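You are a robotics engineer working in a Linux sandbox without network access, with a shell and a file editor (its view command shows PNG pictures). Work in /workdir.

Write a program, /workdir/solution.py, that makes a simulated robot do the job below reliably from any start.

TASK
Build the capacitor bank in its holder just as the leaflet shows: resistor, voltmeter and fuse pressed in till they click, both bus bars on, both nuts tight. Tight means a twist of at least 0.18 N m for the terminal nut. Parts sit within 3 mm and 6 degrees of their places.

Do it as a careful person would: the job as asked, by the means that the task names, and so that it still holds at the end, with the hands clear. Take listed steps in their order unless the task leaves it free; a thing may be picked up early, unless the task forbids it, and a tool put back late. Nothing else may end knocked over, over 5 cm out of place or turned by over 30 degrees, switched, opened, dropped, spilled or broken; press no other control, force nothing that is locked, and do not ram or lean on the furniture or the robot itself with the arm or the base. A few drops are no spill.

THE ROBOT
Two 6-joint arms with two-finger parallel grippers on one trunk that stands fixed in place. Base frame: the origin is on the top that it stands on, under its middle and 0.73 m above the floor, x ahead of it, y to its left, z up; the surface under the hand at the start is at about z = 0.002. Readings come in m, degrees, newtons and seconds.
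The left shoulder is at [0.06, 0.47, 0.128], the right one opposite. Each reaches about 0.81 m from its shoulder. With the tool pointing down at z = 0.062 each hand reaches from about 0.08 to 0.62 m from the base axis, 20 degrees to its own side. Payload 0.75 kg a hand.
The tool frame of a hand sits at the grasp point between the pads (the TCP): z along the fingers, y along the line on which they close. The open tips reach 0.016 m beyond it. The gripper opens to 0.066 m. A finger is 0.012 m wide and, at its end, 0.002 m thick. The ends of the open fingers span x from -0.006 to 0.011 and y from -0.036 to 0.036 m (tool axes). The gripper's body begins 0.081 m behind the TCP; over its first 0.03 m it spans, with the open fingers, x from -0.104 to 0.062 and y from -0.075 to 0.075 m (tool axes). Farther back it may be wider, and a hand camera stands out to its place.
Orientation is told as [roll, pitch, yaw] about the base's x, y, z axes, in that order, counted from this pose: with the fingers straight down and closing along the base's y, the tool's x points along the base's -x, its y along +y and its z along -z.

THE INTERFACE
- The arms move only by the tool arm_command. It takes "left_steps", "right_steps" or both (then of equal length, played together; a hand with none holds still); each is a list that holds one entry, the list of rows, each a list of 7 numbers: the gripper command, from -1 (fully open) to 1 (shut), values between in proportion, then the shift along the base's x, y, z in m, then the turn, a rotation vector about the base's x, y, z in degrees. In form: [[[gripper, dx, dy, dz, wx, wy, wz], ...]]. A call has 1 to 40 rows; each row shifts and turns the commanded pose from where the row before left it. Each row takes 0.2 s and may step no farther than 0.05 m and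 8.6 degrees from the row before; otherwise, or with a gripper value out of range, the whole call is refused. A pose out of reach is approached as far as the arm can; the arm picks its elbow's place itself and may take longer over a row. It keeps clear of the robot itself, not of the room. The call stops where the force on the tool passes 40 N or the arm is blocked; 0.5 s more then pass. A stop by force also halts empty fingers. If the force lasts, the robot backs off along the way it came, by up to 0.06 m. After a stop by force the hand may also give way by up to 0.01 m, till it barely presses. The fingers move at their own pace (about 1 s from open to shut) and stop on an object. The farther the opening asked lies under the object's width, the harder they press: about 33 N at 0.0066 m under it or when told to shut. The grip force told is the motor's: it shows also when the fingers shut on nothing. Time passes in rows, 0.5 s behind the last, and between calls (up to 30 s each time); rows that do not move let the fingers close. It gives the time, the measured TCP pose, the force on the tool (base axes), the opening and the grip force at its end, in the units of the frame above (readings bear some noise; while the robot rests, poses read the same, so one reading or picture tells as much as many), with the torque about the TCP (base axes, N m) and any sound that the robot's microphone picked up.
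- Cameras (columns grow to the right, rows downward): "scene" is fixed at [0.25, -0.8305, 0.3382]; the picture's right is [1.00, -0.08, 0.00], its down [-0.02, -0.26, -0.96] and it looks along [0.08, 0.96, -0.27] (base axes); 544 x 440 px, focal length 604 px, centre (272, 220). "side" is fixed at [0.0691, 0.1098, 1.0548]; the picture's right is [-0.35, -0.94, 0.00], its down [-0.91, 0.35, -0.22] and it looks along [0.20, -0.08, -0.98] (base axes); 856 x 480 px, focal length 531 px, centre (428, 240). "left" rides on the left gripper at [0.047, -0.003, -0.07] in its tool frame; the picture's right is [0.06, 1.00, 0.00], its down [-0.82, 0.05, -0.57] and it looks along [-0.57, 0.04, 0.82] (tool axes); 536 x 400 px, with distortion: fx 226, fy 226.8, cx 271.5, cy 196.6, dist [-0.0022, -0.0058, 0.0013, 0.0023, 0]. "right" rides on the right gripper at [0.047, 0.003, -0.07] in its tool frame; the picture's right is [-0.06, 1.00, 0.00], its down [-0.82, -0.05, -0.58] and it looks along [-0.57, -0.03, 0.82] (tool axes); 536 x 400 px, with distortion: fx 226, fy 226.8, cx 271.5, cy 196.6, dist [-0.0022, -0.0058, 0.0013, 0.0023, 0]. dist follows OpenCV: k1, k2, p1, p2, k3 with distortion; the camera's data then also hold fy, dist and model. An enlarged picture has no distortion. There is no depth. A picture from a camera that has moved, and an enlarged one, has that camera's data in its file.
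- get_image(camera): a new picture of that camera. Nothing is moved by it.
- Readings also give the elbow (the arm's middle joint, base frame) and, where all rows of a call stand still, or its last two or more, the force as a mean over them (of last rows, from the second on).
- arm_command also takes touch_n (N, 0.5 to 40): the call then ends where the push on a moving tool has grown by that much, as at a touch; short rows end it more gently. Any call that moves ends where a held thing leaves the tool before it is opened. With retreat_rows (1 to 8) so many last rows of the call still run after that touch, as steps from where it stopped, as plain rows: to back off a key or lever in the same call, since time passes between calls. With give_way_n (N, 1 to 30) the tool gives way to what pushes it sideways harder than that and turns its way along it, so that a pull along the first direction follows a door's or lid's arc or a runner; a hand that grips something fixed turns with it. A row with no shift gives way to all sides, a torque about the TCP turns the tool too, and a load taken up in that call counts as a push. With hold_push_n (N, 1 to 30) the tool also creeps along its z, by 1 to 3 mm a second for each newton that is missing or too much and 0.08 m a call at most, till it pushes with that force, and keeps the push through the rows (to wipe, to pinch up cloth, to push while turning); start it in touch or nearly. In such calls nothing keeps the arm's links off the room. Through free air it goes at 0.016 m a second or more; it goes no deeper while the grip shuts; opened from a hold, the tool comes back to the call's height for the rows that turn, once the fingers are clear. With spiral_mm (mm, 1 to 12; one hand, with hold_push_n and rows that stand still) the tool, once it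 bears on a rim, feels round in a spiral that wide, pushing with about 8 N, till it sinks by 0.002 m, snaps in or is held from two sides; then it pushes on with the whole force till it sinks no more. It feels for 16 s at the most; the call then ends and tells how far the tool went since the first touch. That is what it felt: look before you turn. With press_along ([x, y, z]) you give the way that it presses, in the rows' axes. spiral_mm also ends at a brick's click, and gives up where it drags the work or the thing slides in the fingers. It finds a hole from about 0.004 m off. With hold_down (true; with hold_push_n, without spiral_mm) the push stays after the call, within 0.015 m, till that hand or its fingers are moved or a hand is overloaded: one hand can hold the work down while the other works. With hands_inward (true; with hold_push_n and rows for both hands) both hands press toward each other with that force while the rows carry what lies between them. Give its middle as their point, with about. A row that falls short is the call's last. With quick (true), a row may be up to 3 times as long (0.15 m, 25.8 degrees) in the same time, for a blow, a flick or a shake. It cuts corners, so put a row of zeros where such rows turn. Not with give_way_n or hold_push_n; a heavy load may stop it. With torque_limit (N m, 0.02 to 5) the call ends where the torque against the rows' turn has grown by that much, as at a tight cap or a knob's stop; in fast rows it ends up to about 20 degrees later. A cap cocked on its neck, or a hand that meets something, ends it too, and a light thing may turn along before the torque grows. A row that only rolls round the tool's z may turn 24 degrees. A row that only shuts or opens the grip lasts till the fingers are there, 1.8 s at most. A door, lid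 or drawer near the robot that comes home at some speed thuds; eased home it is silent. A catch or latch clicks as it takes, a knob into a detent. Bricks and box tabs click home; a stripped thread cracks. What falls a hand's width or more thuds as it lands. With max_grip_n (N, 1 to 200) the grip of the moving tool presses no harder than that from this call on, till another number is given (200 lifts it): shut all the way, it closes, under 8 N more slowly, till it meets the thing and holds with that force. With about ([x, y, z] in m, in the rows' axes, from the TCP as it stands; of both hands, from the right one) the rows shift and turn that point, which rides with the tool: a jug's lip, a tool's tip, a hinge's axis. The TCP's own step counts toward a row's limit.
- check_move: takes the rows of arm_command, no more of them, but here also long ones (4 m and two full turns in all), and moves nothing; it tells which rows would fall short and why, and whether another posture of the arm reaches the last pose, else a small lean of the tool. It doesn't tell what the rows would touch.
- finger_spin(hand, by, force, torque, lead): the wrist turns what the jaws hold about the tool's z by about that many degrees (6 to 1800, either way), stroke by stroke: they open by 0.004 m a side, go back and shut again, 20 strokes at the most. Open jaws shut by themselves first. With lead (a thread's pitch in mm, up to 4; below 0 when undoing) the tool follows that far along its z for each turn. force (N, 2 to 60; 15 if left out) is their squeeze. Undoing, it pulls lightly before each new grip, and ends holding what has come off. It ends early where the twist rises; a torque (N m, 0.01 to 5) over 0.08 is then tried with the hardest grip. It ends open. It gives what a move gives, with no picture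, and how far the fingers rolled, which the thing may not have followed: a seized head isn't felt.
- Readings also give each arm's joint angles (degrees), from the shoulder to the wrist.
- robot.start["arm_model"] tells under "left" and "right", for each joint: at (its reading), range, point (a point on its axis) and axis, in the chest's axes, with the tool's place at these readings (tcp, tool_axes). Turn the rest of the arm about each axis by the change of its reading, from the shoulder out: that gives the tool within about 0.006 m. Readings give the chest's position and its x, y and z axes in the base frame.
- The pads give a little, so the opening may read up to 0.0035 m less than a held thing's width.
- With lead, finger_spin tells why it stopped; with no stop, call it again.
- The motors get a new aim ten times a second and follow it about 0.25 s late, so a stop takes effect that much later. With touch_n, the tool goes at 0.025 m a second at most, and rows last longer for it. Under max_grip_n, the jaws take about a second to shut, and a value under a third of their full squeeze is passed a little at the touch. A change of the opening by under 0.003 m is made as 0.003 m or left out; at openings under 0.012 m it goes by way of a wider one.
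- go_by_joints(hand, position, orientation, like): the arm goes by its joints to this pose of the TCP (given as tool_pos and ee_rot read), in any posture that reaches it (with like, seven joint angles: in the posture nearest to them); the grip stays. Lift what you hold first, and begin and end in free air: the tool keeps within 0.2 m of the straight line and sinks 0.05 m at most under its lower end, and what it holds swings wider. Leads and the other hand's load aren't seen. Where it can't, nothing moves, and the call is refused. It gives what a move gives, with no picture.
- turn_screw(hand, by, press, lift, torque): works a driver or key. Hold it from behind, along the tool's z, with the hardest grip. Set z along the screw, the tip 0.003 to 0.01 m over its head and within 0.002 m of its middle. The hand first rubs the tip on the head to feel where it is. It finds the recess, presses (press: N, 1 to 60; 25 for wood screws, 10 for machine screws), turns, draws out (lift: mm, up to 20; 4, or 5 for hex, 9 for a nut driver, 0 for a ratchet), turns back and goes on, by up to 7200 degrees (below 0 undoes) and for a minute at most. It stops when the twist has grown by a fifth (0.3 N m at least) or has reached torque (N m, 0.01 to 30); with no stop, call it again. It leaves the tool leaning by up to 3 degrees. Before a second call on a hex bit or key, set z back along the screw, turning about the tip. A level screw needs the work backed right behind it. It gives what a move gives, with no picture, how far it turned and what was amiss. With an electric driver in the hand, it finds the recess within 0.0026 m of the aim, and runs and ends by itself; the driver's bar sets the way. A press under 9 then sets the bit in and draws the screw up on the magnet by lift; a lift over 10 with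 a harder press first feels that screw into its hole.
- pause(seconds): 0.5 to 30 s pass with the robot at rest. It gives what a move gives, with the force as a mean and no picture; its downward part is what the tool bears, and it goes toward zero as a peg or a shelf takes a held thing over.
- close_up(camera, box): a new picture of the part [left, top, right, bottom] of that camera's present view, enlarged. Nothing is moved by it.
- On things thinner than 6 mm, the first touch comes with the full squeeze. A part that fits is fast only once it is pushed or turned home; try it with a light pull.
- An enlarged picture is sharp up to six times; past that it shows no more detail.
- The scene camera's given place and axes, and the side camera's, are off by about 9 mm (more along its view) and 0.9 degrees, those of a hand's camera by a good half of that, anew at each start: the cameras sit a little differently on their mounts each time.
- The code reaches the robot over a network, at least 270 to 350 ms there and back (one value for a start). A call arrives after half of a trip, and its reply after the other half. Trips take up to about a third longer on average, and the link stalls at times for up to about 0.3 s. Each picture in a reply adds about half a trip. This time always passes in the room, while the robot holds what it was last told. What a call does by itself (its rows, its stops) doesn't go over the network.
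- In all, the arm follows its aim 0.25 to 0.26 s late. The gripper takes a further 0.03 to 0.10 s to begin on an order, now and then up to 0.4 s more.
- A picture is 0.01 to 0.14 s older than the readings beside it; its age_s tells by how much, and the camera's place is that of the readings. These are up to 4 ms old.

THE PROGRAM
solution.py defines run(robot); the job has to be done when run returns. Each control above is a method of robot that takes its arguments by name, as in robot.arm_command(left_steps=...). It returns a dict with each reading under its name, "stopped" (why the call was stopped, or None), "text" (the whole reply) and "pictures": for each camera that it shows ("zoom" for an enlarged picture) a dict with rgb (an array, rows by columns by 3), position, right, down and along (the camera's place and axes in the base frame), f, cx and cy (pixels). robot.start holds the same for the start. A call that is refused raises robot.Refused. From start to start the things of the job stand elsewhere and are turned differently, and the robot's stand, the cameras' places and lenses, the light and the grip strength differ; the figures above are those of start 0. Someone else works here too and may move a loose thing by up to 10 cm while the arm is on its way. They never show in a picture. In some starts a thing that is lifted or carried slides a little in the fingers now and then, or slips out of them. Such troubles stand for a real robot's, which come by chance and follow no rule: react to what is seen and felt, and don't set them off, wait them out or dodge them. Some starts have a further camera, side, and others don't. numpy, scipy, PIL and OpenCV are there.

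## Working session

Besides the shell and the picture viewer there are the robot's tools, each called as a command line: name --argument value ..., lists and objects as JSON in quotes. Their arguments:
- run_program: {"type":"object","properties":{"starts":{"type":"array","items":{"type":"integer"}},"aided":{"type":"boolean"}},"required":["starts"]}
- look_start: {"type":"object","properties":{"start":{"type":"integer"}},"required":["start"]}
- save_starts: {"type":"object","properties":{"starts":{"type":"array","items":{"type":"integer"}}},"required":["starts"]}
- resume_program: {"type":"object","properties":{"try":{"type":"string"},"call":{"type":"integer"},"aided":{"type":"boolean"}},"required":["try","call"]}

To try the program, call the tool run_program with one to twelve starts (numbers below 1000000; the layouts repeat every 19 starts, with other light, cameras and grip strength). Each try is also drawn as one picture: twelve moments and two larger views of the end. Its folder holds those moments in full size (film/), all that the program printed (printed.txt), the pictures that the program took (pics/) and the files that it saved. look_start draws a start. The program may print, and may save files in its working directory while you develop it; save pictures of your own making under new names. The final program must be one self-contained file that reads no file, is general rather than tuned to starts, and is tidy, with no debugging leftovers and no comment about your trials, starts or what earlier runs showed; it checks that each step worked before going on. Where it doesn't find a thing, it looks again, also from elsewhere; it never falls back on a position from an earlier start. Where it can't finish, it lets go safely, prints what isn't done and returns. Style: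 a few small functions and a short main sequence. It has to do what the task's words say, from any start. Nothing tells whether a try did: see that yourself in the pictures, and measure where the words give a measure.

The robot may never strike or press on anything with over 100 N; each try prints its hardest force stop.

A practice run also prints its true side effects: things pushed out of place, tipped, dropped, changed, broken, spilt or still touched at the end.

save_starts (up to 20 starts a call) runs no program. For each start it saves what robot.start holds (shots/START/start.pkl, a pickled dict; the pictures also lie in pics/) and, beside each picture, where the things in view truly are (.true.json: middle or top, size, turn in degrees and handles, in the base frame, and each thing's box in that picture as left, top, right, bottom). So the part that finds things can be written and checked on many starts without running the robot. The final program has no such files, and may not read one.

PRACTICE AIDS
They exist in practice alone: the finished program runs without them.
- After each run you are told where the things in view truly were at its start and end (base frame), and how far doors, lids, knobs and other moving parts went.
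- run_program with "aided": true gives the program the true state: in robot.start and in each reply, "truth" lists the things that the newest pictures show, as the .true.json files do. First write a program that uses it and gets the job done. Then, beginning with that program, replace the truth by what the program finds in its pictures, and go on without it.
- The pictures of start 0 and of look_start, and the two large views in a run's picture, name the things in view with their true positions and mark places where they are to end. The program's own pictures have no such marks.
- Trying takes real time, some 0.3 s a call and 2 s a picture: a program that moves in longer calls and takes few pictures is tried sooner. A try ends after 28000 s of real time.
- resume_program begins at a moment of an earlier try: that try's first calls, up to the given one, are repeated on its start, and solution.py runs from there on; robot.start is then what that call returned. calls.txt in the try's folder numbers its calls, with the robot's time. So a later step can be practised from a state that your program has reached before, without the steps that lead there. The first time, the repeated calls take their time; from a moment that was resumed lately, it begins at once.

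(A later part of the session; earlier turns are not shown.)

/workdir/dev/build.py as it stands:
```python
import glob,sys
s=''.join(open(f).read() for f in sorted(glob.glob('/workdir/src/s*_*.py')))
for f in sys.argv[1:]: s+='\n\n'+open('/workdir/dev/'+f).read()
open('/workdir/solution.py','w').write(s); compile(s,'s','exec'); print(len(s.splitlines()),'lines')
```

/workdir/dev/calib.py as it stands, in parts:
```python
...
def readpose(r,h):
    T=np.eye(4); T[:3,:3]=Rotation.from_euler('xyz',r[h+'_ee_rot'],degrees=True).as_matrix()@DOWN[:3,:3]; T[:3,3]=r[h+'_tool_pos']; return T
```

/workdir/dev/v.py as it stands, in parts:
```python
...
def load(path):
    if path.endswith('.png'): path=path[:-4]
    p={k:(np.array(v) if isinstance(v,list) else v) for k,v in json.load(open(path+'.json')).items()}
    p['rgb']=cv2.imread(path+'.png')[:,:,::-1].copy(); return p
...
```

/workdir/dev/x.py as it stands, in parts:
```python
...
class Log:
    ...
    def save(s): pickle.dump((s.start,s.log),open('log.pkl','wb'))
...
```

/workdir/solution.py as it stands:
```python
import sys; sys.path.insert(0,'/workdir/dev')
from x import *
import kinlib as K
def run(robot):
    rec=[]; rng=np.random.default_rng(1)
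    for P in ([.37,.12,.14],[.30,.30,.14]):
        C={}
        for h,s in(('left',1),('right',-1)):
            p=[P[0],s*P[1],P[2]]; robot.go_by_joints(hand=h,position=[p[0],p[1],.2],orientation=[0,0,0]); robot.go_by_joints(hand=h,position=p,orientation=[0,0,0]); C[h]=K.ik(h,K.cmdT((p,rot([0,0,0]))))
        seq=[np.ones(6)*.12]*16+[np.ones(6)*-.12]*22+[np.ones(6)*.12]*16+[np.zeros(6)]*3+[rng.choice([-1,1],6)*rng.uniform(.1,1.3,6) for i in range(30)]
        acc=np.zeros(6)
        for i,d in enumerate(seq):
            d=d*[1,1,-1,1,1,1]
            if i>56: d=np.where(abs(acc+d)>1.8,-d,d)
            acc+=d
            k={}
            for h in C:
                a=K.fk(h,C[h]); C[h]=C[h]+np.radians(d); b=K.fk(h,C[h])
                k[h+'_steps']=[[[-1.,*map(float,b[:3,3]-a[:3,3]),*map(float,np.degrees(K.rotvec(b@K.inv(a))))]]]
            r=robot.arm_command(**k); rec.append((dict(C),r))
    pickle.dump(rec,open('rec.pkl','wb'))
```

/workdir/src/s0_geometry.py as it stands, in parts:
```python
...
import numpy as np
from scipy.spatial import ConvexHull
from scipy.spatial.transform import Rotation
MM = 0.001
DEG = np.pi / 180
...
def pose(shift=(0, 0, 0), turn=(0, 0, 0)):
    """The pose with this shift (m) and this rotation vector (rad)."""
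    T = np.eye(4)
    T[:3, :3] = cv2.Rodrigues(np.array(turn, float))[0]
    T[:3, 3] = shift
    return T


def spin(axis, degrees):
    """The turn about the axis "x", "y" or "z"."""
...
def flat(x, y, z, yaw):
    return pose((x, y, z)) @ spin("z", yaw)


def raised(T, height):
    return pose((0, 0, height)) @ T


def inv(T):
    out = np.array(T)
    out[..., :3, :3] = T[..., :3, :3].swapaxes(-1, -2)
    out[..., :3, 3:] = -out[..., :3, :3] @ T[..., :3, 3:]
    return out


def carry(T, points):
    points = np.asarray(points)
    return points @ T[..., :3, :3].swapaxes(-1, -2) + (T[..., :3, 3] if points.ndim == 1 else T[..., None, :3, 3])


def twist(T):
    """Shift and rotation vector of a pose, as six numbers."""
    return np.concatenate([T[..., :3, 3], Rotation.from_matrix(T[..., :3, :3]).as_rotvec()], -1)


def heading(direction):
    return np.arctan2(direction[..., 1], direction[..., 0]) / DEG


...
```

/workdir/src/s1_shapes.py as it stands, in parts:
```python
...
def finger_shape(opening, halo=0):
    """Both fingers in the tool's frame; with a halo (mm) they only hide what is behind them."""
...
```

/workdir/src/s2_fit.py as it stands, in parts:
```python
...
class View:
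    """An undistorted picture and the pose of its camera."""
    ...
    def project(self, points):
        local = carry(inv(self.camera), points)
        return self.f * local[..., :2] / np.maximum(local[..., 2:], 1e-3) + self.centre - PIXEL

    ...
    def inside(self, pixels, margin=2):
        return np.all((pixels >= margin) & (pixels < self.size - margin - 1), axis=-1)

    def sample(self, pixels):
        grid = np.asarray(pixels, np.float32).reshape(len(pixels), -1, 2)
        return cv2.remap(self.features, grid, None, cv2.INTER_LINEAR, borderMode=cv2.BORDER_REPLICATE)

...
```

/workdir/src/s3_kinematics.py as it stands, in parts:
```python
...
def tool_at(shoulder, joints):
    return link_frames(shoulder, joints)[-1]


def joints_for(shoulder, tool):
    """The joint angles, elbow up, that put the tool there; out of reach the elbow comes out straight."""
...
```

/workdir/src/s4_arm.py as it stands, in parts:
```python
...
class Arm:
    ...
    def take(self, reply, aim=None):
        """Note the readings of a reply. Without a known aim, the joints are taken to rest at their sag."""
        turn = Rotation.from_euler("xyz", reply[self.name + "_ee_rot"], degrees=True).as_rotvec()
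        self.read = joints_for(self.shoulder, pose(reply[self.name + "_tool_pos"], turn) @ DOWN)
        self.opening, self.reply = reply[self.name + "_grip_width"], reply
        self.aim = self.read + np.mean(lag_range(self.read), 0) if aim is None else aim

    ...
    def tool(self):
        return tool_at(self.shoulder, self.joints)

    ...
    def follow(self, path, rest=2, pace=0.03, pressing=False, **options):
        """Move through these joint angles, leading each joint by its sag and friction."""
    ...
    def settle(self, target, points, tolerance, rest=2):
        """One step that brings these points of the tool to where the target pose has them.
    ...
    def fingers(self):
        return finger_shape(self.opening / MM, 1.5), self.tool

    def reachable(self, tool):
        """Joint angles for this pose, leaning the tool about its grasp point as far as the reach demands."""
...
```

```bash
cd /workdir; cat > src/s5_calibration.py <<'E'


# ---------------------------------------------------------------- finding the holder and calibrating the arms on it

class Trouble(Exception):
    """A step that could not be done."""


def aimed(arm, point, distance, outward=0, sideways=0, roll=0):
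    """The joint angles from which the hand's camera sees the point, with the tool leaning and rolled so."""
    bearing = flat(*point, heading(point - arm.shoulder))
    return arm.reachable(bearing @ spin("y", -outward) @ spin("x", sideways) @ spin("z", roll) @ DOWN
                         @ pose((-0.02, 0, -distance)))


def park(arm):
    """Take the hand up and out of the other one's way."""
    here = arm.tool
    arm.follow([arm.reachable(raised(here, max(0.2 - here[2, 3], 0))),
                arm.reachable(pose(arm.shoulder + (0.26, 0, 0.17)) @ DOWN)], 0, pace=0.04)


def from_above(view, height, step):
    """The view laid out on a level: its features, which cells it sees, and the cells' places."""
    xs, ys = np.arange(0, 0.7, step), np.arange(-0.6, 0.6, step)
    places = np.stack(np.broadcast_arrays(xs[:, None], ys[None], height), -1)
    pixels = view.project(places)
    return view.sample(pixels), view.inside(pixels).astype(np.float32), places


def find_holder(view, others):
    """The holder's pose and found share, from where the pattern of its plate and sockets matches best."""
    def contrast(light, seen):
        fine, coarse = (cv2.GaussianBlur(light * seen, (0, 0), s) / (cv2.GaussianBlur(seen, (0, 0), s) + 1e-3)
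                        for s in (1.5, 7))
        return np.tanh((fine - coarse) / 0.06) * seen

    colours, seen, places = from_above(view, PLATE_TOP, 2 * MM)
    picture, guesses = contrast(colours[..., 2], seen), []
    cells = np.stack(np.meshgrid(*[np.arange(-180, 181, 2)] * 2, 0, indexing="ij"), -1)[:, :, 0]
    for yaw in range(-130, -49, 4):
        x, y, _ = np.moveaxis(carry(spin("z", -yaw), cells), -1, 0)
        pattern = np.where((abs(x) < 155) & (y > -82) & (y < 38), 0.12, 0).astype(np.float32)
        pattern[np.hypot(x - 85, y - FRONT_ROW) < 13] = -0.12
        for middle, length, width in ((-85, 29, 11.5), (0, 28, 17)):
            pattern[abs(np.maximum(abs(x - middle) - length, abs(y - FRONT_ROW) - width) + 2.5) < 2.5] = -0.12
        pattern = contrast(pattern, np.ones_like(pattern))
        match = cv2.filter2D(picture, -1, pattern / np.sum(pattern ** 2), borderType=cv2.BORDER_CONSTANT)
        guesses.append((match.max(), *places.reshape(-1, 3)[match.argmax()], yaw))
    return max((fit_holder(view, flat(*guess[1:]), others) for guess in sorted(guesses)[-4:]), key=lambda f: f[1])


def fit_holder(view, guess, others):
    spread = [0.03] * 3 + [0.1] * 3
    return fit([view], HOLDER, fit([view], HOLDER, guess, spread, 0.015, others)[0], spread, 0.005, others)


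def sighting(view, T, information):
    """A fitted pose as the camera saw it, and the matrix that scales its errors to their spread."""
    spread = np.linalg.inv(information + 0.01 * np.eye(6)) + np.diag(np.repeat([0.2 * MM, 0.12 * DEG], 3) ** 2)
    return inv(view.camera) @ T, np.linalg.cholesky(np.linalg.inv(spread)).T


def adjust(arms, told, holder, sightings):
    """Set the arms' joint offsets and camera mounts to what explains the sightings; returns the holder's pose."""
    spread = np.r_[np.tile([1.2, 0.8, 0.8, 2.5, 1.2, 3] + [4 * MM] * 3 + [0.4 * DEG] * 3, 2), 0.05, 0.05, 10]

    def apply(x):
        for arm, mount, own in zip(arms, told, (x * spread)[:24].reshape(2, 12)):
            arm.offsets, arm.mount = own[:6], pose(own[6:9], own[9:]) @ mount
        dx, dy, turn = (x * spread)[24:]
        return flat(holder[0, 3] + dx, holder[1, 3] + dy, PLATE_TOP, heading(holder[:, 0]) + turn)

    def errors(x):
        place, misses = apply(x), []
        for arm, read, seen, scale in sightings:
            chain = np.eye(4) if read is None else inv(place) @ tool_at(arm.shoulder, read + arm.offsets)
            misses.append(scale @ twist(chain @ arm.mount @ seen))
        return np.concatenate(misses + [x])

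    return apply(least_squares(errors, np.zeros(27), loss="soft_l1", f_scale=2, max_nfev=30).x)


def calibrate(arms):
    """Show the holder to each hand's camera from many sides; returns the holder's pose."""
    told, sightings, holder = [arm.mount for arm in arms], [], None
    looks = [(0, 0.24, 10, 0, 0), (50, 0.18, 0, 0, 90), (0, 0.17, 20, 0, 150), (70, 0.17, 15, 25, 40),
             (-30, 0.18, 35, 0, -20), (70, 0.15, 0, 0, -90), (60, 0.16, 10, -25, -140), (110, 0.15, 0, 0, -30),
             (60, 0.26, 40, 0, 0)]
    for arm in arms:
        views, side = [], np.sign(arm.shoulder[1])
        for y, x in itertools.product((0.03, 0.15), (0.35, 0.25, 0.45)):
            if holder is None:
                arm.follow([aimed(arm, np.array([x, side * y, 0]), 0.28, 10, 0, side * 55)], 3)
                found, share, _ = find_holder(arm.view(), [arm.fingers()])
                holder = found if share > 0.5 else None
        if holder is None:
            raise Trouble("the holder was not found")
        for along, *look in looks:
            arm.follow([aimed(arm, carry(holder, (-side * along * MM, -0.025, 0)), *look)], 3)
            views.append(view := arm.view())
            found, share, information = fit_holder(view, holder, [arm.fingers()])
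            if share < 0.6:
                found, share, information = find_holder(view, [arm.fingers()])
            if share >= 0.6:
                sightings.append((arm, arm.read, *sighting(view, found, information)))
                holder = adjust(arms, told, holder, sightings)
        if sum(seen[0] is arm for seen in sightings) < 5:
            raise Trouble("the holder could not be seen well enough")
        for view in views:
            view.camera = arm.mount
        found, share, information = fit(views, finger_shape(arm.opening / MM), np.eye(4),
                                        [2 * MM] * 3 + [0.2 * DEG] * 3, 0.005)
        if share > 0.6:
            sightings.append((arm, None, *sighting(views[0], found, information)))
            holder = adjust(arms, told, holder, sightings)
        park(arm)
    return holder
E
sed -i 's/^from scipy.spatial import ConvexHull/from scipy.optimize import least_squares\nfrom scipy.spatial import ConvexHull/' src/s0_geometry.py
cat > dev/t_survey.py <<'E'
import pickle,time
np.set_printoptions(precision=2,suppress=True,linewidth=170)
def run(robot):
    arms=[Arm(robot,n) for n in('left','right')]
    for a in arms: park(a)
    _fh=fit_holder; sh=[]
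    def fh(*a):
        r=_fh(*a); sh.append(round(r[1],2)); return r
    globals()['fit_holder']=fh
    holder=calibrate(arms)
    print('holder',holder[:3,3]*1000,heading(holder[:,0]),'t',arms[1].reply['t'],'min share',min(sh[4:]))
    out=[]; truth={}
    for a in arms:
        side=np.sign(a.shoulder[1])
        for x,y in((.13,.22),(.29,.2),(.44,.18),(.33,.02)):
            a.follow([a.reachable(pose((x,side*y,.27))@DOWN)],3)
            r=robot.close_up(camera=a.name,box=[0,0,536,400]); v=View(r['pictures']['zoom'],a.tool@a.mount)
            Z=[]
            for t in r.get('truth',[]):
                if 'centre' in t: truth[t['name'],tuple(t['centre'])]=t
            out.append(dict(h=a.name,pic=r['pictures']['zoom'],cam=v.camera,tool=a.tool,opening=a.opening))
        park(a)
    pickle.dump(dict(holder=holder,views=out,truth=list(truth.values())),open('survey.pkl','wb'))
    # accuracy of the last approach
    rng=np.random.default_rng(0); res=[]
    for a in arms:
        side=np.sign(a.shoulder[1])
        for i in range(3):
            p=carry(holder,(-side*rng.uniform(0,.12),rng.uniform(-.06,0),.13))
            T=tool_at(a.shoulder,a.reachable(flat(*p,rng.uniform(-90,90))@DOWN@spin('y',rng.uniform(-10,10)))); P=np.array([[.01,0,.02],[-.01,0,.02]])
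            a.follow([a.reachable(raised(T,.08))]); e=lambda h:(carry(a.tool,P)-carry(raised(T,h),P)).mean(0)*1000
            a.follow([a.reachable(raised(T,.02))]); o=[e(.02)]
            for h in(.010,.004):
                a.follow([a.reachable(raised(T,h))],pace=.015); o.append(e(h))
            for k in range(4):
                if not a.settle(raised(T,.004),P,(.3*MM,2*MM)): break
                o.append(e(.004))
            z=e(0)[2]/1000
            a.follow([a.joints+joints_for(a.shoulder,raised(T,z-.004))-joints_for(a.shoulder,raised(T,z))],pace=.003); o.append(e(z-.004))
            print(a.name[0],*[x.round(1) for x in o]); a.follow([a.reachable(raised(T,.08))],0)
        park(a)
E
python3 dev/build.py t_survey.py
```

```text
664 lines
```

run_program --starts '[0,1]' --aided true

```text
start 0: the program ran to its end; ended at 383 s after 121 calls; force stops 0; side effects: none; picture: runs/009_start0/film.png
truly, at the start (base frame, m): can capacitor middle [0.422, 0.191, 0.037], turned -121.0 degrees; can capacitor middle [0.342, 0.359, 0.037], turned 107.0 degrees; can capacitor middle [0.256, 0.254, 0.037], turned 20.0 degrees; can capacitor middle [0.335, 0.184, 0.037], turned -83.0 degrees; red bus bar middle [0.227, -0.156, 0.016], turned -87.0 degrees; black bus bar middle [0.168, 0.006, 0.014], turned -82.0 degrees; terminal nut middle [0.452, -0.238, 0.011], turned 72.0 degrees; terminal nut middle [0.31, -0.291, 0.011], turned 160.0 degrees; voltmeter middle [0.475, -0.177, 0.014], turned 139.0 degrees; bleed resistor middle [0.477, -0.033, 0.01], turned 145.0 degrees; fuse cartridge middle [0.453, -0.293, 0.011], turned -143.0 degrees; leaflet middle [0.624, -0.011, 0.133], turned -88.0 degrees; brass spacer middle [0.265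, -0.42, 0.015], turned -90.0 degrees; thrust collar middle [0.335, -0.42, 0.007], turned -90.0 degrees; thumb nut middle [0.405, -0.42, 0.011], turned -90.0 degrees; green stator coil middle [0.265, -0.485, 0.013], turned 110.0 degrees
truly, at the end (base frame, m): can capacitor middle [0.422, 0.191, 0.037], turned -121.0 degrees; can capacitor middle [0.342, 0.359, 0.037], turned 107.0 degrees; can capacitor middle [0.256, 0.254, 0.037], turned 20.0 degrees; can capacitor middle [0.335, 0.184, 0.037], turned -83.0 degrees; red bus bar middle [0.227, -0.156, 0.016], turned -87.0 degrees; black bus bar middle [0.168, 0.006, 0.014], turned -82.0 degrees; terminal nut middle [0.452, -0.238, 0.011], turned 72.0 degrees; terminal nut middle [0.31, -0.291, 0.011], turned 160.0 degrees; voltmeter middle [0.475, -0.177, 0.014], turned 139.0 degrees; bleed resistor middle [0.477, -0.033, 0.01], turned 145.0 degrees; fuse cartridge middle [0.453, -0.293, 0.011], turned -143.0 degrees; clamp nut middle [0.306, 0.58, 0.074], turned -90.0 degrees; clamp bridge middle [0.26, 0.58, 0.072], turned -90.0 degrees; clamp nut middle [0.214, 0.58, 0.074], turned -90.0 degrees; burnt coil middle [0.26, 0.58, 0.035], turned -90.0 degrees; green stator coil middle [0.335, -0.485, 0.013], turned -40.0 degrees
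holder [372.25 -44.21   7.  ] -90.82914147368851 t 176.1 min share 0.18
l [-2.1  0.1 -1.4] [-0.2  2.  -0.7] [-0.1  1.5 -4.5] [-1.4  1.6 -3.3] [-1.8 -1.1 -1.1] [-1.2 -1.  -1. ] [ 1.4  0.9 -1.3] [ 0.7  0.9 -1.8]
l [ 0.9 -0.3  0.4] [0.8 1.3 0.1] [-0.6 -1.3 -0.7] [ 0.1 -0.3 -2.5] [-0.6  0.3 -4. ] [ 0.8  1.3 -0.5] [0.7 0.9 0.4] [ 0.4  1.3 -0.4]
l [-2.2 -0.4  2.5] [ 1.7 -0.6 -1.4] [ 1.6 -0.   0.3] [ 0.1 -0.2  0.6] [-0.  -0.2  1. ] [ 0.9 -1.4  1.6]
r [ 1.2  2.1 -3.2] [-0.2  1.5 -0.5] [ 1.3  0.8 -5. ] [-0.7 -0.  -4.7] [-0.1 -1.5  0.9] [0.2 0.2 1.5] [0.1 0.4 1.8] [0.9 1.1 1.5]
r [ 0.3 -1.  -0.3] [ 1.1  0.3 -0.8] [-0.6 -1.2 -2.7] [-1.2 -1.3 -3.1] [ 0.5  1.  -1.6] [-0.8  0.5 -1.1] [ 0.2  0.1 -0.9] [1.4 1.6 0.9]
r [-1.2 -0.8  0.2] [-0.3 -0.6 -0.6] [ 0.2  0.3 -2.8] [-0.6 -0.3 -3.9] [-0.6 -0.6 -1.7] [-0.4 -0.1 -1.5] [-0.3 -0.  -1.4] [0.3 1.6 0.2]

start 1: the program ran to its end; ended at 378 s after 120 calls; force stops 0; side effects: none; picture: runs/009_start1/film.png
truly, at the start (base frame, m): can capacitor middle [0.189, -0.075, 0.036], turned -161.0 degrees; can capacitor middle [0.477, 0.074, 0.037], turned 73.0 degrees; can capacitor middle [0.458, 0.191, 0.037], turned -19.0 degrees; can capacitor middle [0.544, 0.244, 0.035], turned 162.0 degrees; red bus bar middle [0.079, -0.194, 0.014], turned 95.0 degrees; black bus bar middle [0.207, 0.191, 0.016], turned 74.0 degrees; terminal nut middle [0.259, -0.232, 0.011], turned -79.0 degrees; terminal nut middle [0.378, -0.243, 0.011], turned -77.0 degrees; voltmeter middle [0.258, -0.074, 0.014], turned 62.0 degrees; bleed resistor middle [0.209, 0.025, 0.01], turned -17.0 degrees; fuse cartridge middle [0.472, -0.002, 0.011], turned 109.0 degrees; clamp nut middle [0.306, 0.58, 0.074], turned -90.0 degrees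; leaflet middle [0.493, 0.6, 0.133], turned -90.0 degrees; clamp bridge middle [0.26, 0.58, 0.072], turned -90.0 degrees; clamp nut middle [0.214, 0.58, 0.074], turned -90.0 degrees; burnt coil middle [0.26, 0.58, 0.035], turned -90.0 degrees
truly, at the end (base frame, m): can capacitor middle [0.189, -0.075, 0.036], turned -161.0 degrees; can capacitor middle [0.477, 0.074, 0.037], turned 73.0 degrees; can capacitor middle [0.458, 0.191, 0.037], turned -19.0 degrees; can capacitor middle [0.544, 0.244, 0.035], turned 162.0 degrees; red bus bar middle [0.079, -0.194, 0.014], turned 95.0 degrees; black bus bar middle [0.207, 0.191, 0.016], turned 74.0 degrees; terminal nut middle [0.259, -0.232, 0.011], turned -79.0 degrees; terminal nut middle [0.378, -0.243, 0.011], turned -77.0 degrees; voltmeter middle [0.258, -0.074, 0.014], turned 62.0 degrees; bleed resistor middle [0.209, 0.025, 0.01], turned -17.0 degrees; fuse cartridge middle [0.472, -0.002, 0.011], turned 109.0 degrees; clamp nut middle [0.306, 0.58, 0.074], turned -90.0 degrees; clamp bridge middle [0.26, 0.58, 0.072], turned -90.0 degrees; clamp nut middle [0.214, 0.58, 0.074], turned -90.0 degrees; green stator coil middle [0.335, -0.485, 0.013], turned -40.0 degrees; green stator coil middle [0.265, -0.485, 0.013], turned 110.0 degrees
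holder [368.3 -37.3   7. ] -89.56993798037995 t 175.1 min share 0.11
l [ 2.6 -1.2 -0.5] [ 1.  -0.9  1. ] [-0.6 -0.7 -0.1] [-0.3  0.2 -2.4] [-1.2 -0.8 -0.9]
l [0.  1.2 2.7] [0.  1.4 1. ] [ 0.2  1.1 -1.3] [-1.  -0.  -3.6] [0.5 0.3 0.7] [-1.  -1.2  0.6] [ 1.4 -1.5 -0.6] [ 1.6 -1.7 -3.5]
l [-0.2 -1.2 -4.1] [-0.8 -0.3 -3.6] [-0.3  0.4 -0.5] [0.4 0.  0. ] [-0.3 -0.4  5.3] [-0.  -0.6 -2.7] [-1.5  0.3 -0.9] [-1.5  0.5  1. ]
r [ 1.2  2.  -0.7] [ 0.7  2.2 -0.3] [-0.8  0.1 -1.8] [ 0.  -0.8 -1.6] [-0.5  0.9  1.1] [-0.1 -0.1  1.1] [-0.2 -0.3  1.3] [-0.4 -0.7  0. ]
r [0.6 1.  1. ] [ 0.4 -1.7 -0.3] [-1.5 -1.3 -3.9] [-0.5  0.3 -0.6] [1.  0.7 0.8] [ 0.7 -0.   1. ] [0.2 0.1 1.1] [-0.6 -0.6 -2. ]
r [0.6 0.9 0.7] [-0.6 -0.4 -0.2] [-0.5 -0.9  0.5] [-0.5 -0.9 -1. ] [ 0.4  0.7 -5.2] [ 0.3 -0.5 -2.7] [ 0.4 -0.5  2.8] [-0.7  0.4  0.2]
```

```bash
cd /workdir/dev; cat > p14.py <<'E'
import os; os.environ['SRC']='s[0-3]_*.py'
from calib import *
import kinlib as K
SH=K.SH
rec=pickle.load(open(f'/workdir/runs/008_start13/rec.pkl','rb'))[:87]
img=np.full((6*170,1800,3),255,np.uint8)
for n,h in enumerate(('left','right')):
    C=np.array([c[h]/DEG for c,r in rec]); R=np.array([joints_for(SH[h],readpose(r,h)) for c,r in rec])
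    for j in range(6):
        o=(C[:,j].max()+C[:,j].min())/2; m=np.median(R[:,j]-C[:,j])
        for Y,col in((C[:,j]-o,(0,0,255)),(R[:,j]-o-m,(255,0,0))):
            P=np.c_[n*900+10+np.arange(87)*10,j*170+85-Y*42].astype(int); cv2.polylines(img,[P],False,col,1,cv2.LINE_AA)
            for p in P: cv2.circle(img,tuple(p),2,col,-1)
save('a.png',img)
print(rec[5][1]['text'])
E
python3 p14.py
```

```text
t: 11.9
left_tool_pos: [0.373, 0.1263, 0.131]
left_ee_rot: [1.7, 1.0, -0.2]
left_contact_force: [-8.2, 8.7, -2.2]
left_moment: [-0.15, -0.06, 0.03]
left_grip_width: 0.0661
left_finger_force: 0.1
left_joint angles: [47.9, 23.7, 0.0, 75.4, -0.4, 82.7, 47.6]
left_elbow: [0.178, 0.3399, 0.3789]
right_tool_pos: [0.3639, -0.1173, 0.129]
right_ee_rot: [-1.2, 1.4, -0.3]
right_contact_force: [-4.3, -5.4, -1.5]
right_moment: [-0.01, -0.07, 0.01]
right_grip_width: 0.0661
right_finger_force: 0.0
right_joint angles: [49.1, 23.9, 0.0, 75.6, 0.4, 82.4, 49.4]
right_elbow: [0.1751, -0.3371, 0.3779]
left joints allow a turn about the tool's z of: [220.0, -120.0]
right joints allow a turn about the tool's z of: [120.0, -220.0]
chest position: [-0.0001, 0.0001, 0.128]
chest axes: [[1.0, 0.0, 0.0], [0.0, 1.0, 0.0], [0.0, 0.0, 1.0]]
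```

View /workdir/pics/a.png

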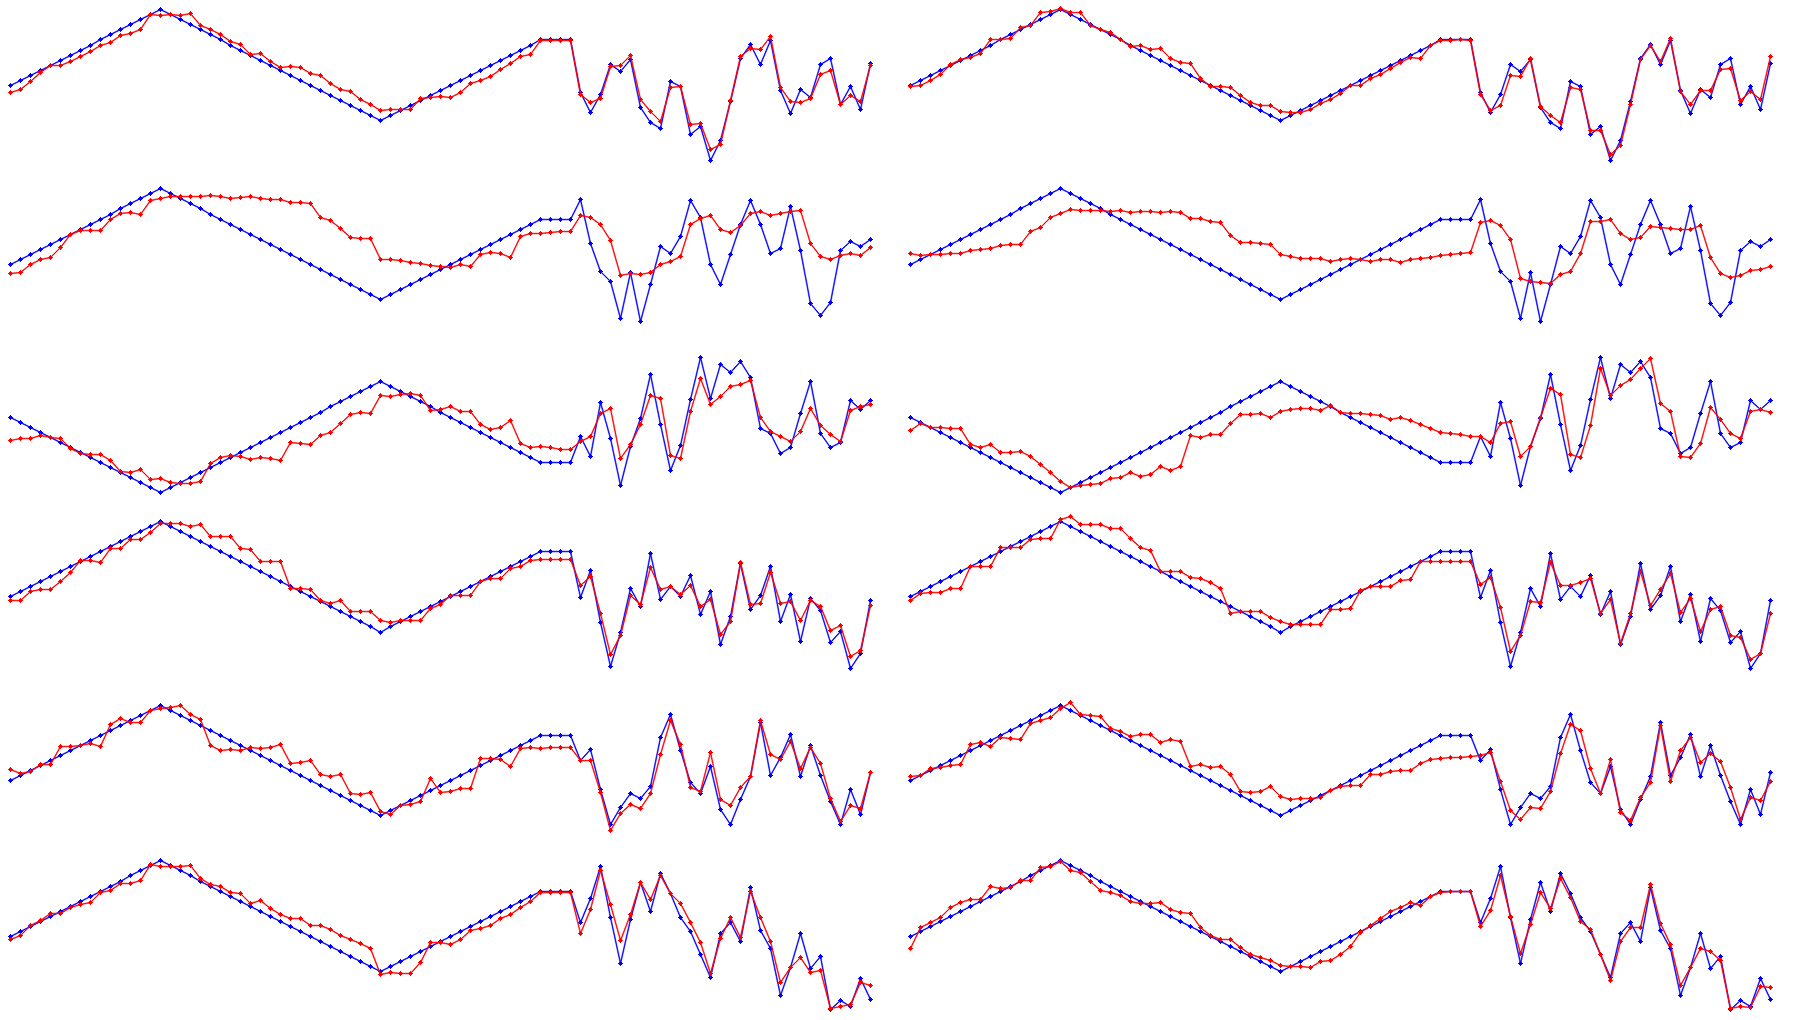

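```bash
cd /workdir; cat > dev/t_noise.py <<'E'
import pickle
def run(robot):
    arms=[Arm(robot,n) for n in('left','right')]; rec=[]
    for a in arms:
        s=np.sign(a.shoulder[1]); robot.go_by_joints(hand=a.name,position=[.37,s*.14,.2],orientation=[0,0,0]); a.take(robot.go_by_joints(hand=a.name,position=[.37,s*.14,.14],orientation=[0,0,0]))
    def go(tag,rows,**k):
        r=robot.arm_command(left_steps=[rows],right_steps=[rows],**k)
        for a in arms: a.take(r)
        rec.append((tag,rows,[a.read for a in arms],[a.tool for a in arms],r['t']))
    Z=[-1,0,0,0,0,0,0]
    for i in range(4): go('zero',[Z])
    for i in range(12): go('tiny',[[-1,(-1)**i*1e-5,0,0,0,0,0]])
    for i in range(12): go('0.3mm',[[-1,(-1)**i*3e-4,0,0,0,0,0]])
    for i in range(12): go('roll',[[-1,0,0,0,0,0,(-1)**i*.5]])
    for i in range(12): go('roll5',[[-1,0,0,0,0,0,(-1)**i*5]])
    for i in range(12): go('tiny10',[[-1,(-1)**i*3e-5,0,0,0,0,0]]*10+[Z]*3)
    for i in range(16): go('updown',[[-1,0,0,(-1)**i*.005,0,0,0]]*6+[Z]*3)
    for i in range(16): go('updownslow',[[-1,0,0,(-1)**i*.001,0,0,0]]*30+[Z]*3)
    for i in range(16): go('updown1',[[-1,0,0,(-1)**i*.03,0,0,0]]+[Z]*3)
    pickle.dump(rec,open('rec.pkl','wb'))
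E
python3 dev/build.py t_noise.py
```

```text
643 lines
```

run_program --starts '[0]'

```text
start 0: the program ran to its end; ended at 297 s after 116 calls; force stops 0; side effects: none; picture: runs/010_start0/film.png
truly, at the start (base frame, m): can capacitor middle [0.422, 0.191, 0.037], turned -121.0 degrees; can capacitor middle [0.342, 0.359, 0.037], turned 107.0 degrees; can capacitor middle [0.256, 0.254, 0.037], turned 20.0 degrees; can capacitor middle [0.335, 0.184, 0.037], turned -83.0 degrees; red bus bar middle [0.227, -0.156, 0.016], turned -87.0 degrees; black bus bar middle [0.168, 0.006, 0.014], turned -82.0 degrees; terminal nut middle [0.452, -0.238, 0.011], turned 72.0 degrees; terminal nut middle [0.31, -0.291, 0.011], turned 160.0 degrees; voltmeter middle [0.475, -0.177, 0.014], turned 139.0 degrees; bleed resistor middle [0.477, -0.033, 0.01], turned 145.0 degrees; fuse cartridge middle [0.453, -0.293, 0.011], turned -143.0 degrees; leaflet middle [0.624, -0.011, 0.133], turned -88.0 degrees; brass spacer middle [0.265, -0.42, 0.015], turned -90.0 degrees; thrust collar middle [0.335, -0.42, 0.007], turned -90.0 degrees; thumb nut middle [0.405, -0.42, 0.011], turned -90.0 degrees; green stator coil middle [0.265, -0.485, 0.013], turned 110.0 degrees
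truly, at the end (base frame, m): can capacitor middle [0.422, 0.191, 0.037], turned -121.0 degrees; can capacitor middle [0.342, 0.359, 0.037], turned 107.0 degrees; can capacitor middle [0.256, 0.254, 0.037], turned 20.0 degrees; can capacitor middle [0.335, 0.184, 0.037], turned -83.0 degrees; red bus bar middle [0.227, -0.156, 0.016], turned -87.0 degrees; black bus bar middle [0.168, 0.006, 0.014], turned -82.0 degrees; terminal nut middle [0.452, -0.238, 0.011], turned 72.0 degrees; terminal nut middle [0.31, -0.291, 0.011], turned 160.0 degrees; voltmeter middle [0.475, -0.177, 0.014], turned 139.0 degrees; bleed resistor middle [0.477, -0.033, 0.01], turned 145.0 degrees; fuse cartridge middle [0.453, -0.293, 0.011], turned -143.0 degrees; leaflet middle [0.624, -0.011, 0.133], turned -88.0 degrees; thumb nut middle [0.405, -0.42, 0.011], turned -90.0 degrees; thrust collar middle [0.335, -0.42, 0.007], turned -90.0 degrees; brass spacer middle [0.265, -0.42, 0.015], turned -90.0 degrees; green stator coil middle [0.335, -0.485, 0.013], turned -40.0 degrees
```

```bash
cd /workdir/dev; cat > p15.py <<'E'
from core import *
rec=pickle.load(open('/workdir/runs/010_start0/rec.pkl','rb'))
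tags=[]
for r in rec:
    if r[0] not in tags: tags.append(r[0])
for t in tags:
    R=[r for r in rec if r[0]==t]; Q=np.array([r[2] for r in R]); P=np.array([[T[:3,3] for T in r[3]] for r in R])*1000
    print(t,'dt',np.diff([r[4] for r in R]).mean().round(2))
    for k in(0,1):
        print('   sd q',Q[2::2,k].std(0),Q[3::2,k].std(0),'sd p',P[2::2,k].std(0),P[3::2,k].std(0),'step',(P[2::2,k].mean(0)-P[3::2,k].mean(0)))
    if t in('tiny','updown'): print((Q[:,0]-Q[0,0])[:10])
E
python3 p15.py
```

```text
zero dt 1.13
   sd q [0. 0. 0. 0. 0. 0.] [0. 0. 0. 0. 0. 0.] sd p [0. 0. 0.] [0. 0. 0.] step [ 0.  -0.1  0.2]
   sd q [0. 0. 0. 0. 0. 0.] [0. 0. 0. 0. 0. 0.] sd p [0. 0. 0.] [0. 0. 0.] step [-0.   0.1  0.3]
tiny dt 1.12
   sd q [0.02 0.03 0.02 0.04 0.03 0.03] [0.02 0.03 0.02 0.03 0.04 0.02] sd p [0.   0.14 0.22] [0.   0.12 0.18] step [-0.   -0.06  0.06]
   sd q [0.02 0.06 0.03 0.03 0.03 0.03] [0.01 0.04 0.03 0.03 0.03 0.02] sd p [0.05 0.15 0.48] [0.05 0.12 0.44] step [0.   0.04 0.14]
[[ 0.    0.    0.    0.    0.    0.  ]
 [ 0.01 -0.01  0.04  0.   -0.03  0.01]
 [ 0.    0.01  0.04  0.   -0.05 -0.  ]
 [ 0.01  0.    0.08  0.   -0.08  0.01]
 [-0.02  0.05  0.01  0.07  0.   -0.03]
 [-0.01  0.04  0.05  0.07 -0.02 -0.02]
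 [-0.01  0.05  0.06  0.07 -0.04 -0.02]
 [ 0.02  0.1   0.01 -0.    0.04  0.02]
 [ 0.03  0.08  0.03 -0.    0.03  0.03]
 [ 0.04  0.07  0.05 -0.    0.02  0.04]]
0.3mm dt 1.1
   sd q [0.01 0.01 0.08 0.   0.07 0.01] [0.01 0.01 0.06 0.   0.06 0.01] sd p [0.05 0.12 0.31] [0.04 0.1  0.28] step [ 0.02 -0.04  0.08]
   sd q [0.02 0.02 0.05 0.03 0.04 0.04] [0.02 0.02 0.06 0.03 0.05 0.04] sd p [0.05 0.21 0.29] [0.05 0.22 0.31] step [0.02 0.06 0.1 ]
roll dt 1.1
   sd q [0.01 0.02 0.05 0.06 0.1  0.21] [0.01 0.04 0.08 0.03 0.08 0.16] sd p [0.43 0.25 0.06] [0.11 0.26 0.07] step [0.12 0.14 0.02]
   sd q [0.02 0.03 0.04 0.11 0.01 0.05] [0.   0.02 0.03 0.   0.01 0.05] sd p [0.13 0.27 0.05] [0.06 0.07 0.08] step [ 0.08 -0.08  0.02]
roll5 dt 1.16
   sd q [0.01 0.02 0.07 0.04 0.14 0.18] [0.01 0.03 0.07 0.03 0.15 0.08] sd p [0.35 0.19 0.22] [0.17 0.37 0.2 ] step [ 0.44  0.08 -0.04]
   sd q [0.03 0.01 0.12 0.07 0.24 0.09] [0.03 0.03 0.11 0.06 0.12 0.08] sd p [0.3  0.26 0.56] [0.3  0.38 0.65] step [-0.24 -0.14  0.14]
tiny10 dt 3.48
   sd q [0.02 0.02 0.03 0.03 0.05 0.04] [0.02 0.02 0.03 0.03 0.06 0.04] sd p [0.1  0.05 0.1 ] [0.07 0.05 0.12] step [ 0.02 -0.   -0.02]
   sd q [0.01 0.01 0.01 0.   0.01 0.01] [0.01 0.01 0.02 0.   0.01 0.01] sd p [0.05 0.05 0.04] [0.05 0.04 0.05] step [ 0.    0.02 -0.02]
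updown dt 2.71
   sd q [0.02 0.05 0.14 0.03 0.09 0.02] [0.03 0.05 0.25 0.03 0.18 0.03] sd p [0.21 0.23 0.82] [0.36 0.41 1.09] step [-0.96  1.23 19.27]
   sd q [0.03 0.03 0.16 0.03 0.09 0.04] [0.03 0.04 0.16 0.03 0.13 0.07] sd p [0.3  0.43 0.97] [0.38 0.35 0.75] step [-1.26 -1.24 19.53]
[[ 0.    0.    0.    0.    0.    0.  ]
 [ 0.03 -0.11  4.12 -0.03 -5.06  0.01]
 [ 0.02 -0.1   0.44 -0.   -0.2   0.02]
 [ 0.01 -0.18  4.08 -0.03 -5.1  -0.01]
 [ 0.01 -0.11  0.13  0.   -0.02  0.01]
 [-0.04 -0.16  4.04  0.05 -5.16  0.02]
 [-0.   -0.2   0.34 -0.   -0.15 -0.  ]
 [-0.01 -0.16  4.11  0.04 -5.08  0.05]
 [-0.01 -0.19  0.26 -0.   -0.07 -0.01]
 [-0.05 -0.17  3.52  0.05 -4.76  0.01]]
updownslow dt 7.49
   sd q [0.01 0.05 0.1  0.04 0.08 0.05] [0.01 0.06 0.22 0.   0.14 0.01] sd p [0.18 0.23 0.37] [0.36 0.43 0.84] step [-0.64  0.64 20.17]
   sd q [0.03 0.03 0.13 0.03 0.07 0.03] [0.02 0.05 0.12 0.03 0.14 0.02] sd p [0.23 0.26 0.73] [0.19 0.18 0.5 ] step [-1.39 -1.43 19.09]
updown1 dt 1.72
   sd q [0.04 0.04 0.33 0.04 0.26 0.07] [0.03 0.04 0.17 0.02 0.17 0.03] sd p [0.53 0.75 1.43] [0.52 0.67 0.94] step [-0.66  0.76 19.64]
   sd q [0.14 0.22 0.44 0.03 0.23 0.16] [0.16 0.14 0.28 0.03 0.14 0.21] sd p [1.33 1.17 1.86] [1.01 1.42 1.24] step [-1.24 -1.14 20.69]
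```

```bash
cd /workdir; cat > dev/t_noise.py <<'E'
import pickle
def run(robot):
    arms=[Arm(robot,n) for n in('left','right')]; rec=[]; C={}
    for a in arms:
        s=np.sign(a.shoulder[1]); robot.go_by_joints(hand=a.name,position=[.37,s*.1,.14],orientation=[0,0,0]); a.take(robot.go_by_joints(hand=a.name,position=[.37,s*.1,.11],orientation=[0,0,0]))
        C[a.name]=joints_for(a.shoulder,pose((.37,s*.1,.11))@DOWN)
    def go(tag,d,n):
        k={}
        for a in arms:
            q=C[a.name]+np.arange(n+1)[:,None]/n*d; C[a.name]=q[-1]; P=tool_at(a.shoulder,q)
            k[a.name+'_steps']=[np.c_[np.full(n,-1),np.diff(P[:,:3,3],axis=0),twist(P[1:]@inv(P[:-1]))[:,3:]/DEG].tolist()]
        r=robot.arm_command(**k)
        for a in arms: a.take(r)
        rec.append((tag,[C[a.name] for a in arms],[a.read for a in arms],[a.tool for a in arms],r['t']))
    for tag,d,n in(('all8',np.array([1,1,-1,1,1,1])*.12,8),('wrist1',np.array([0,0,0,1,1,1])*.12,1),('wrist6',np.array([0,0,0,1,1,1])*.12,6)):
        for s,m in((1,10),(-1,20),(1,14)):
            for i in range(m): go(tag,s*d,n)
    pickle.dump(rec,open('rec.pkl','wb'))
E
python3 dev/build.py t_noise.py; cat > dev/p14.py <<'E'
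from core import *
rec=pickle.load(open(sorted(glob.glob('/workdir/runs/*/rec.pkl'))[-1],'rb'))
img=np.full((6*150,1800,3),255,np.uint8)
for n in(0,1):
    C=np.array([r[1][n] for r in rec]); R=np.array([r[2][n] for r in rec])
    for j in range(6):
        o=(C[:,j].max()+C[:,j].min())/2; m=np.median(R[:,j]-C[:,j])
        for Y,col in((C[:,j]-o,(0,0,255)),(R[:,j]-o-m,(255,0,0))):
            P=np.c_[n*900+10+np.arange(len(C))*880/len(C),j*150+75-Y*45].astype(int); cv2.polylines(img,[P],False,col,1,cv2.LINE_AA)
            for p in P: cv2.circle(img,tuple(p),1,col,-1)
save('a.png',img)
E
```

```text
641 lines
```

run_program --starts '[3]'

```text
start 3: the program ran to its end; ended at 249 s after 136 calls; force stops 0; side effects: none; picture: runs/011_start3/film.png
truly, at the start (base frame, m): can capacitor middle [0.464, -0.062, 0.037], turned -163.0 degrees; can capacitor middle [0.307, 0.267, 0.037], turned -130.0 degrees; can capacitor middle [0.385, 0.211, 0.037], turned 114.0 degrees; can capacitor middle [0.095, 0.025, 0.035], turned 18.0 degrees; red bus bar middle [0.453, -0.267, 0.016], turned 83.0 degrees; black bus bar middle [0.473, 0.112, 0.016], turned -84.0 degrees; terminal nut middle [0.216, -0.309, 0.011], turned 130.0 degrees; terminal nut middle [0.069, -0.17, 0.009], turned -108.0 degrees; voltmeter middle [0.202, -0.172, 0.014], turned -61.0 degrees; bleed resistor middle [0.235, -0.029, 0.01], turned -73.0 degrees; fuse cartridge middle [0.376, -0.291, 0.011], turned -164.0 degrees; brass spacer middle [0.265, -0.42, 0.015], turned -90.0 degrees; thrust collar middle [0.335, -0.42, 0.007], turned -90.0 degrees; thumb nut middle [0.405, -0.42, 0.011], turned -90.0 degrees; green stator coil middle [0.335, -0.485, 0.013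], turned -40.0 degrees; green stator coil middle [0.265, -0.485, 0.013], turned 110.0 degrees
truly, at the end (base frame, m): can capacitor middle [0.464, -0.062, 0.037], turned -163.0 degrees; can capacitor middle [0.307, 0.267, 0.037], turned -130.0 degrees; can capacitor middle [0.385, 0.211, 0.037], turned 114.0 degrees; can capacitor middle [0.095, 0.025, 0.035], turned 18.0 degrees; red bus bar middle [0.453, -0.267, 0.016], turned 83.0 degrees; black bus bar middle [0.473, 0.112, 0.016], turned -84.0 degrees; terminal nut middle [0.216, -0.309, 0.011], turned 130.0 degrees; terminal nut middle [0.069, -0.17, 0.009], turned -108.0 degrees; voltmeter middle [0.202, -0.172, 0.014], turned -61.0 degrees; bleed resistor middle [0.235, -0.029, 0.01], turned -73.0 degrees; fuse cartridge middle [0.376, -0.291, 0.011], turned -164.0 degrees; leaflet middle [0.619, -0.04, 0.133], turned -90.0 degrees; thrust collar middle [0.335, -0.42, 0.007], turned -90.0 degrees; thumb nut middle [0.405, -0.42, 0.011], turned -90.0 degrees; brass spacer middle [0.265, -0.42, 0.015], turned -90.0 degrees; green stator coil middle [0.335, -0.485, 0.013], turned -40.0 degrees
```

```bash
cd /workdir/dev; python3 p14.py
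```

```text
(no output)
```

View /workdir/pics/a.png

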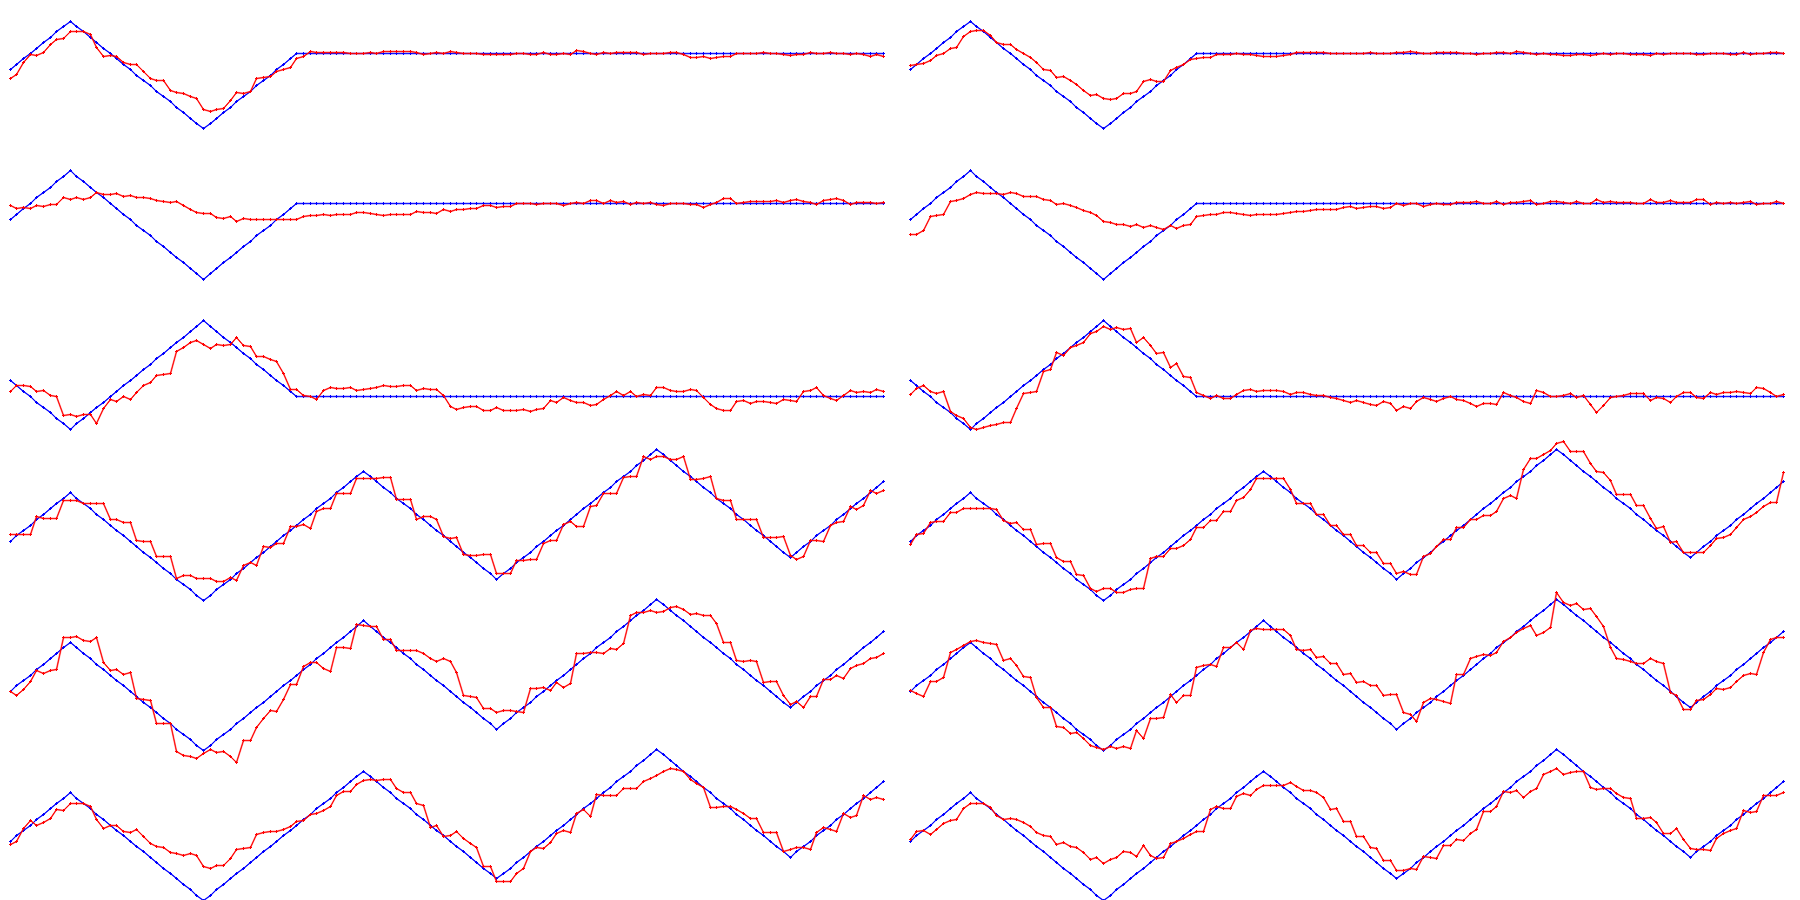

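```bash
cd /workdir/dev; cat > p14.py <<'E'
import os; os.environ['SRC']='s[0-3]_*.py'
from core import *
from kinlib import SH
rec=pickle.load(open(sorted(glob.glob('/workdir/runs/*/rec.pkl'))[-1],'rb'))
img=np.full((6*150,1800,3),255,np.uint8)
for n,h in enumerate(('left','right')):
    C=np.array([r[1][n] for r in rec]); R=np.array([r[2][n] for r in rec]); F=spin('z',-C[0,0]); T0=F@tool_at(SH[h],C[0])
    def six(Q):
        T=F@tool_at(SH[h],Q); return np.c_[(T-T0)[:,:3,3]*1000/3.5,twist(T@inv(T0))[:,3:]/DEG]
    C,R=six(C),six(R)
    for j in range(6):
        o=(C[44:,j].max()+C[44:,j].min())/2; m=np.median(R[:,j]-C[:,j])
        for Y,col in((C[:,j]-o,(0,0,255)),(R[:,j]-o-m,(255,0,0))):
            P=np.c_[n*900+10+np.arange(len(C))*880/len(C),j*150+75-Y*45].astype(int); cv2.polylines(img,[P],False,col,1,cv2.LINE_AA)
            for p in P: cv2.circle(img,tuple(p),1,col,-1)
save('a.png',img)
from calib import readpose
rec=pickle.load(open(f'/workdir/runs/008_start13/rec.pkl','rb'))[:87]
for h,sg in(('left',-1),('right',1)):
    print(np.std([joints_for(SH[h],readpose(r,h))-np.array(r[h+'_joint angles'])[[0,1,3,4,5,6]]*[sg,1,1,sg,1,sg] for c,r in rec],0))
E
python3 p14.py
```

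```text
[0.03 0.04 0.06 0.04 0.06 0.05]
[0.04 0.04 0.05 0.05 0.05 0.04]
```

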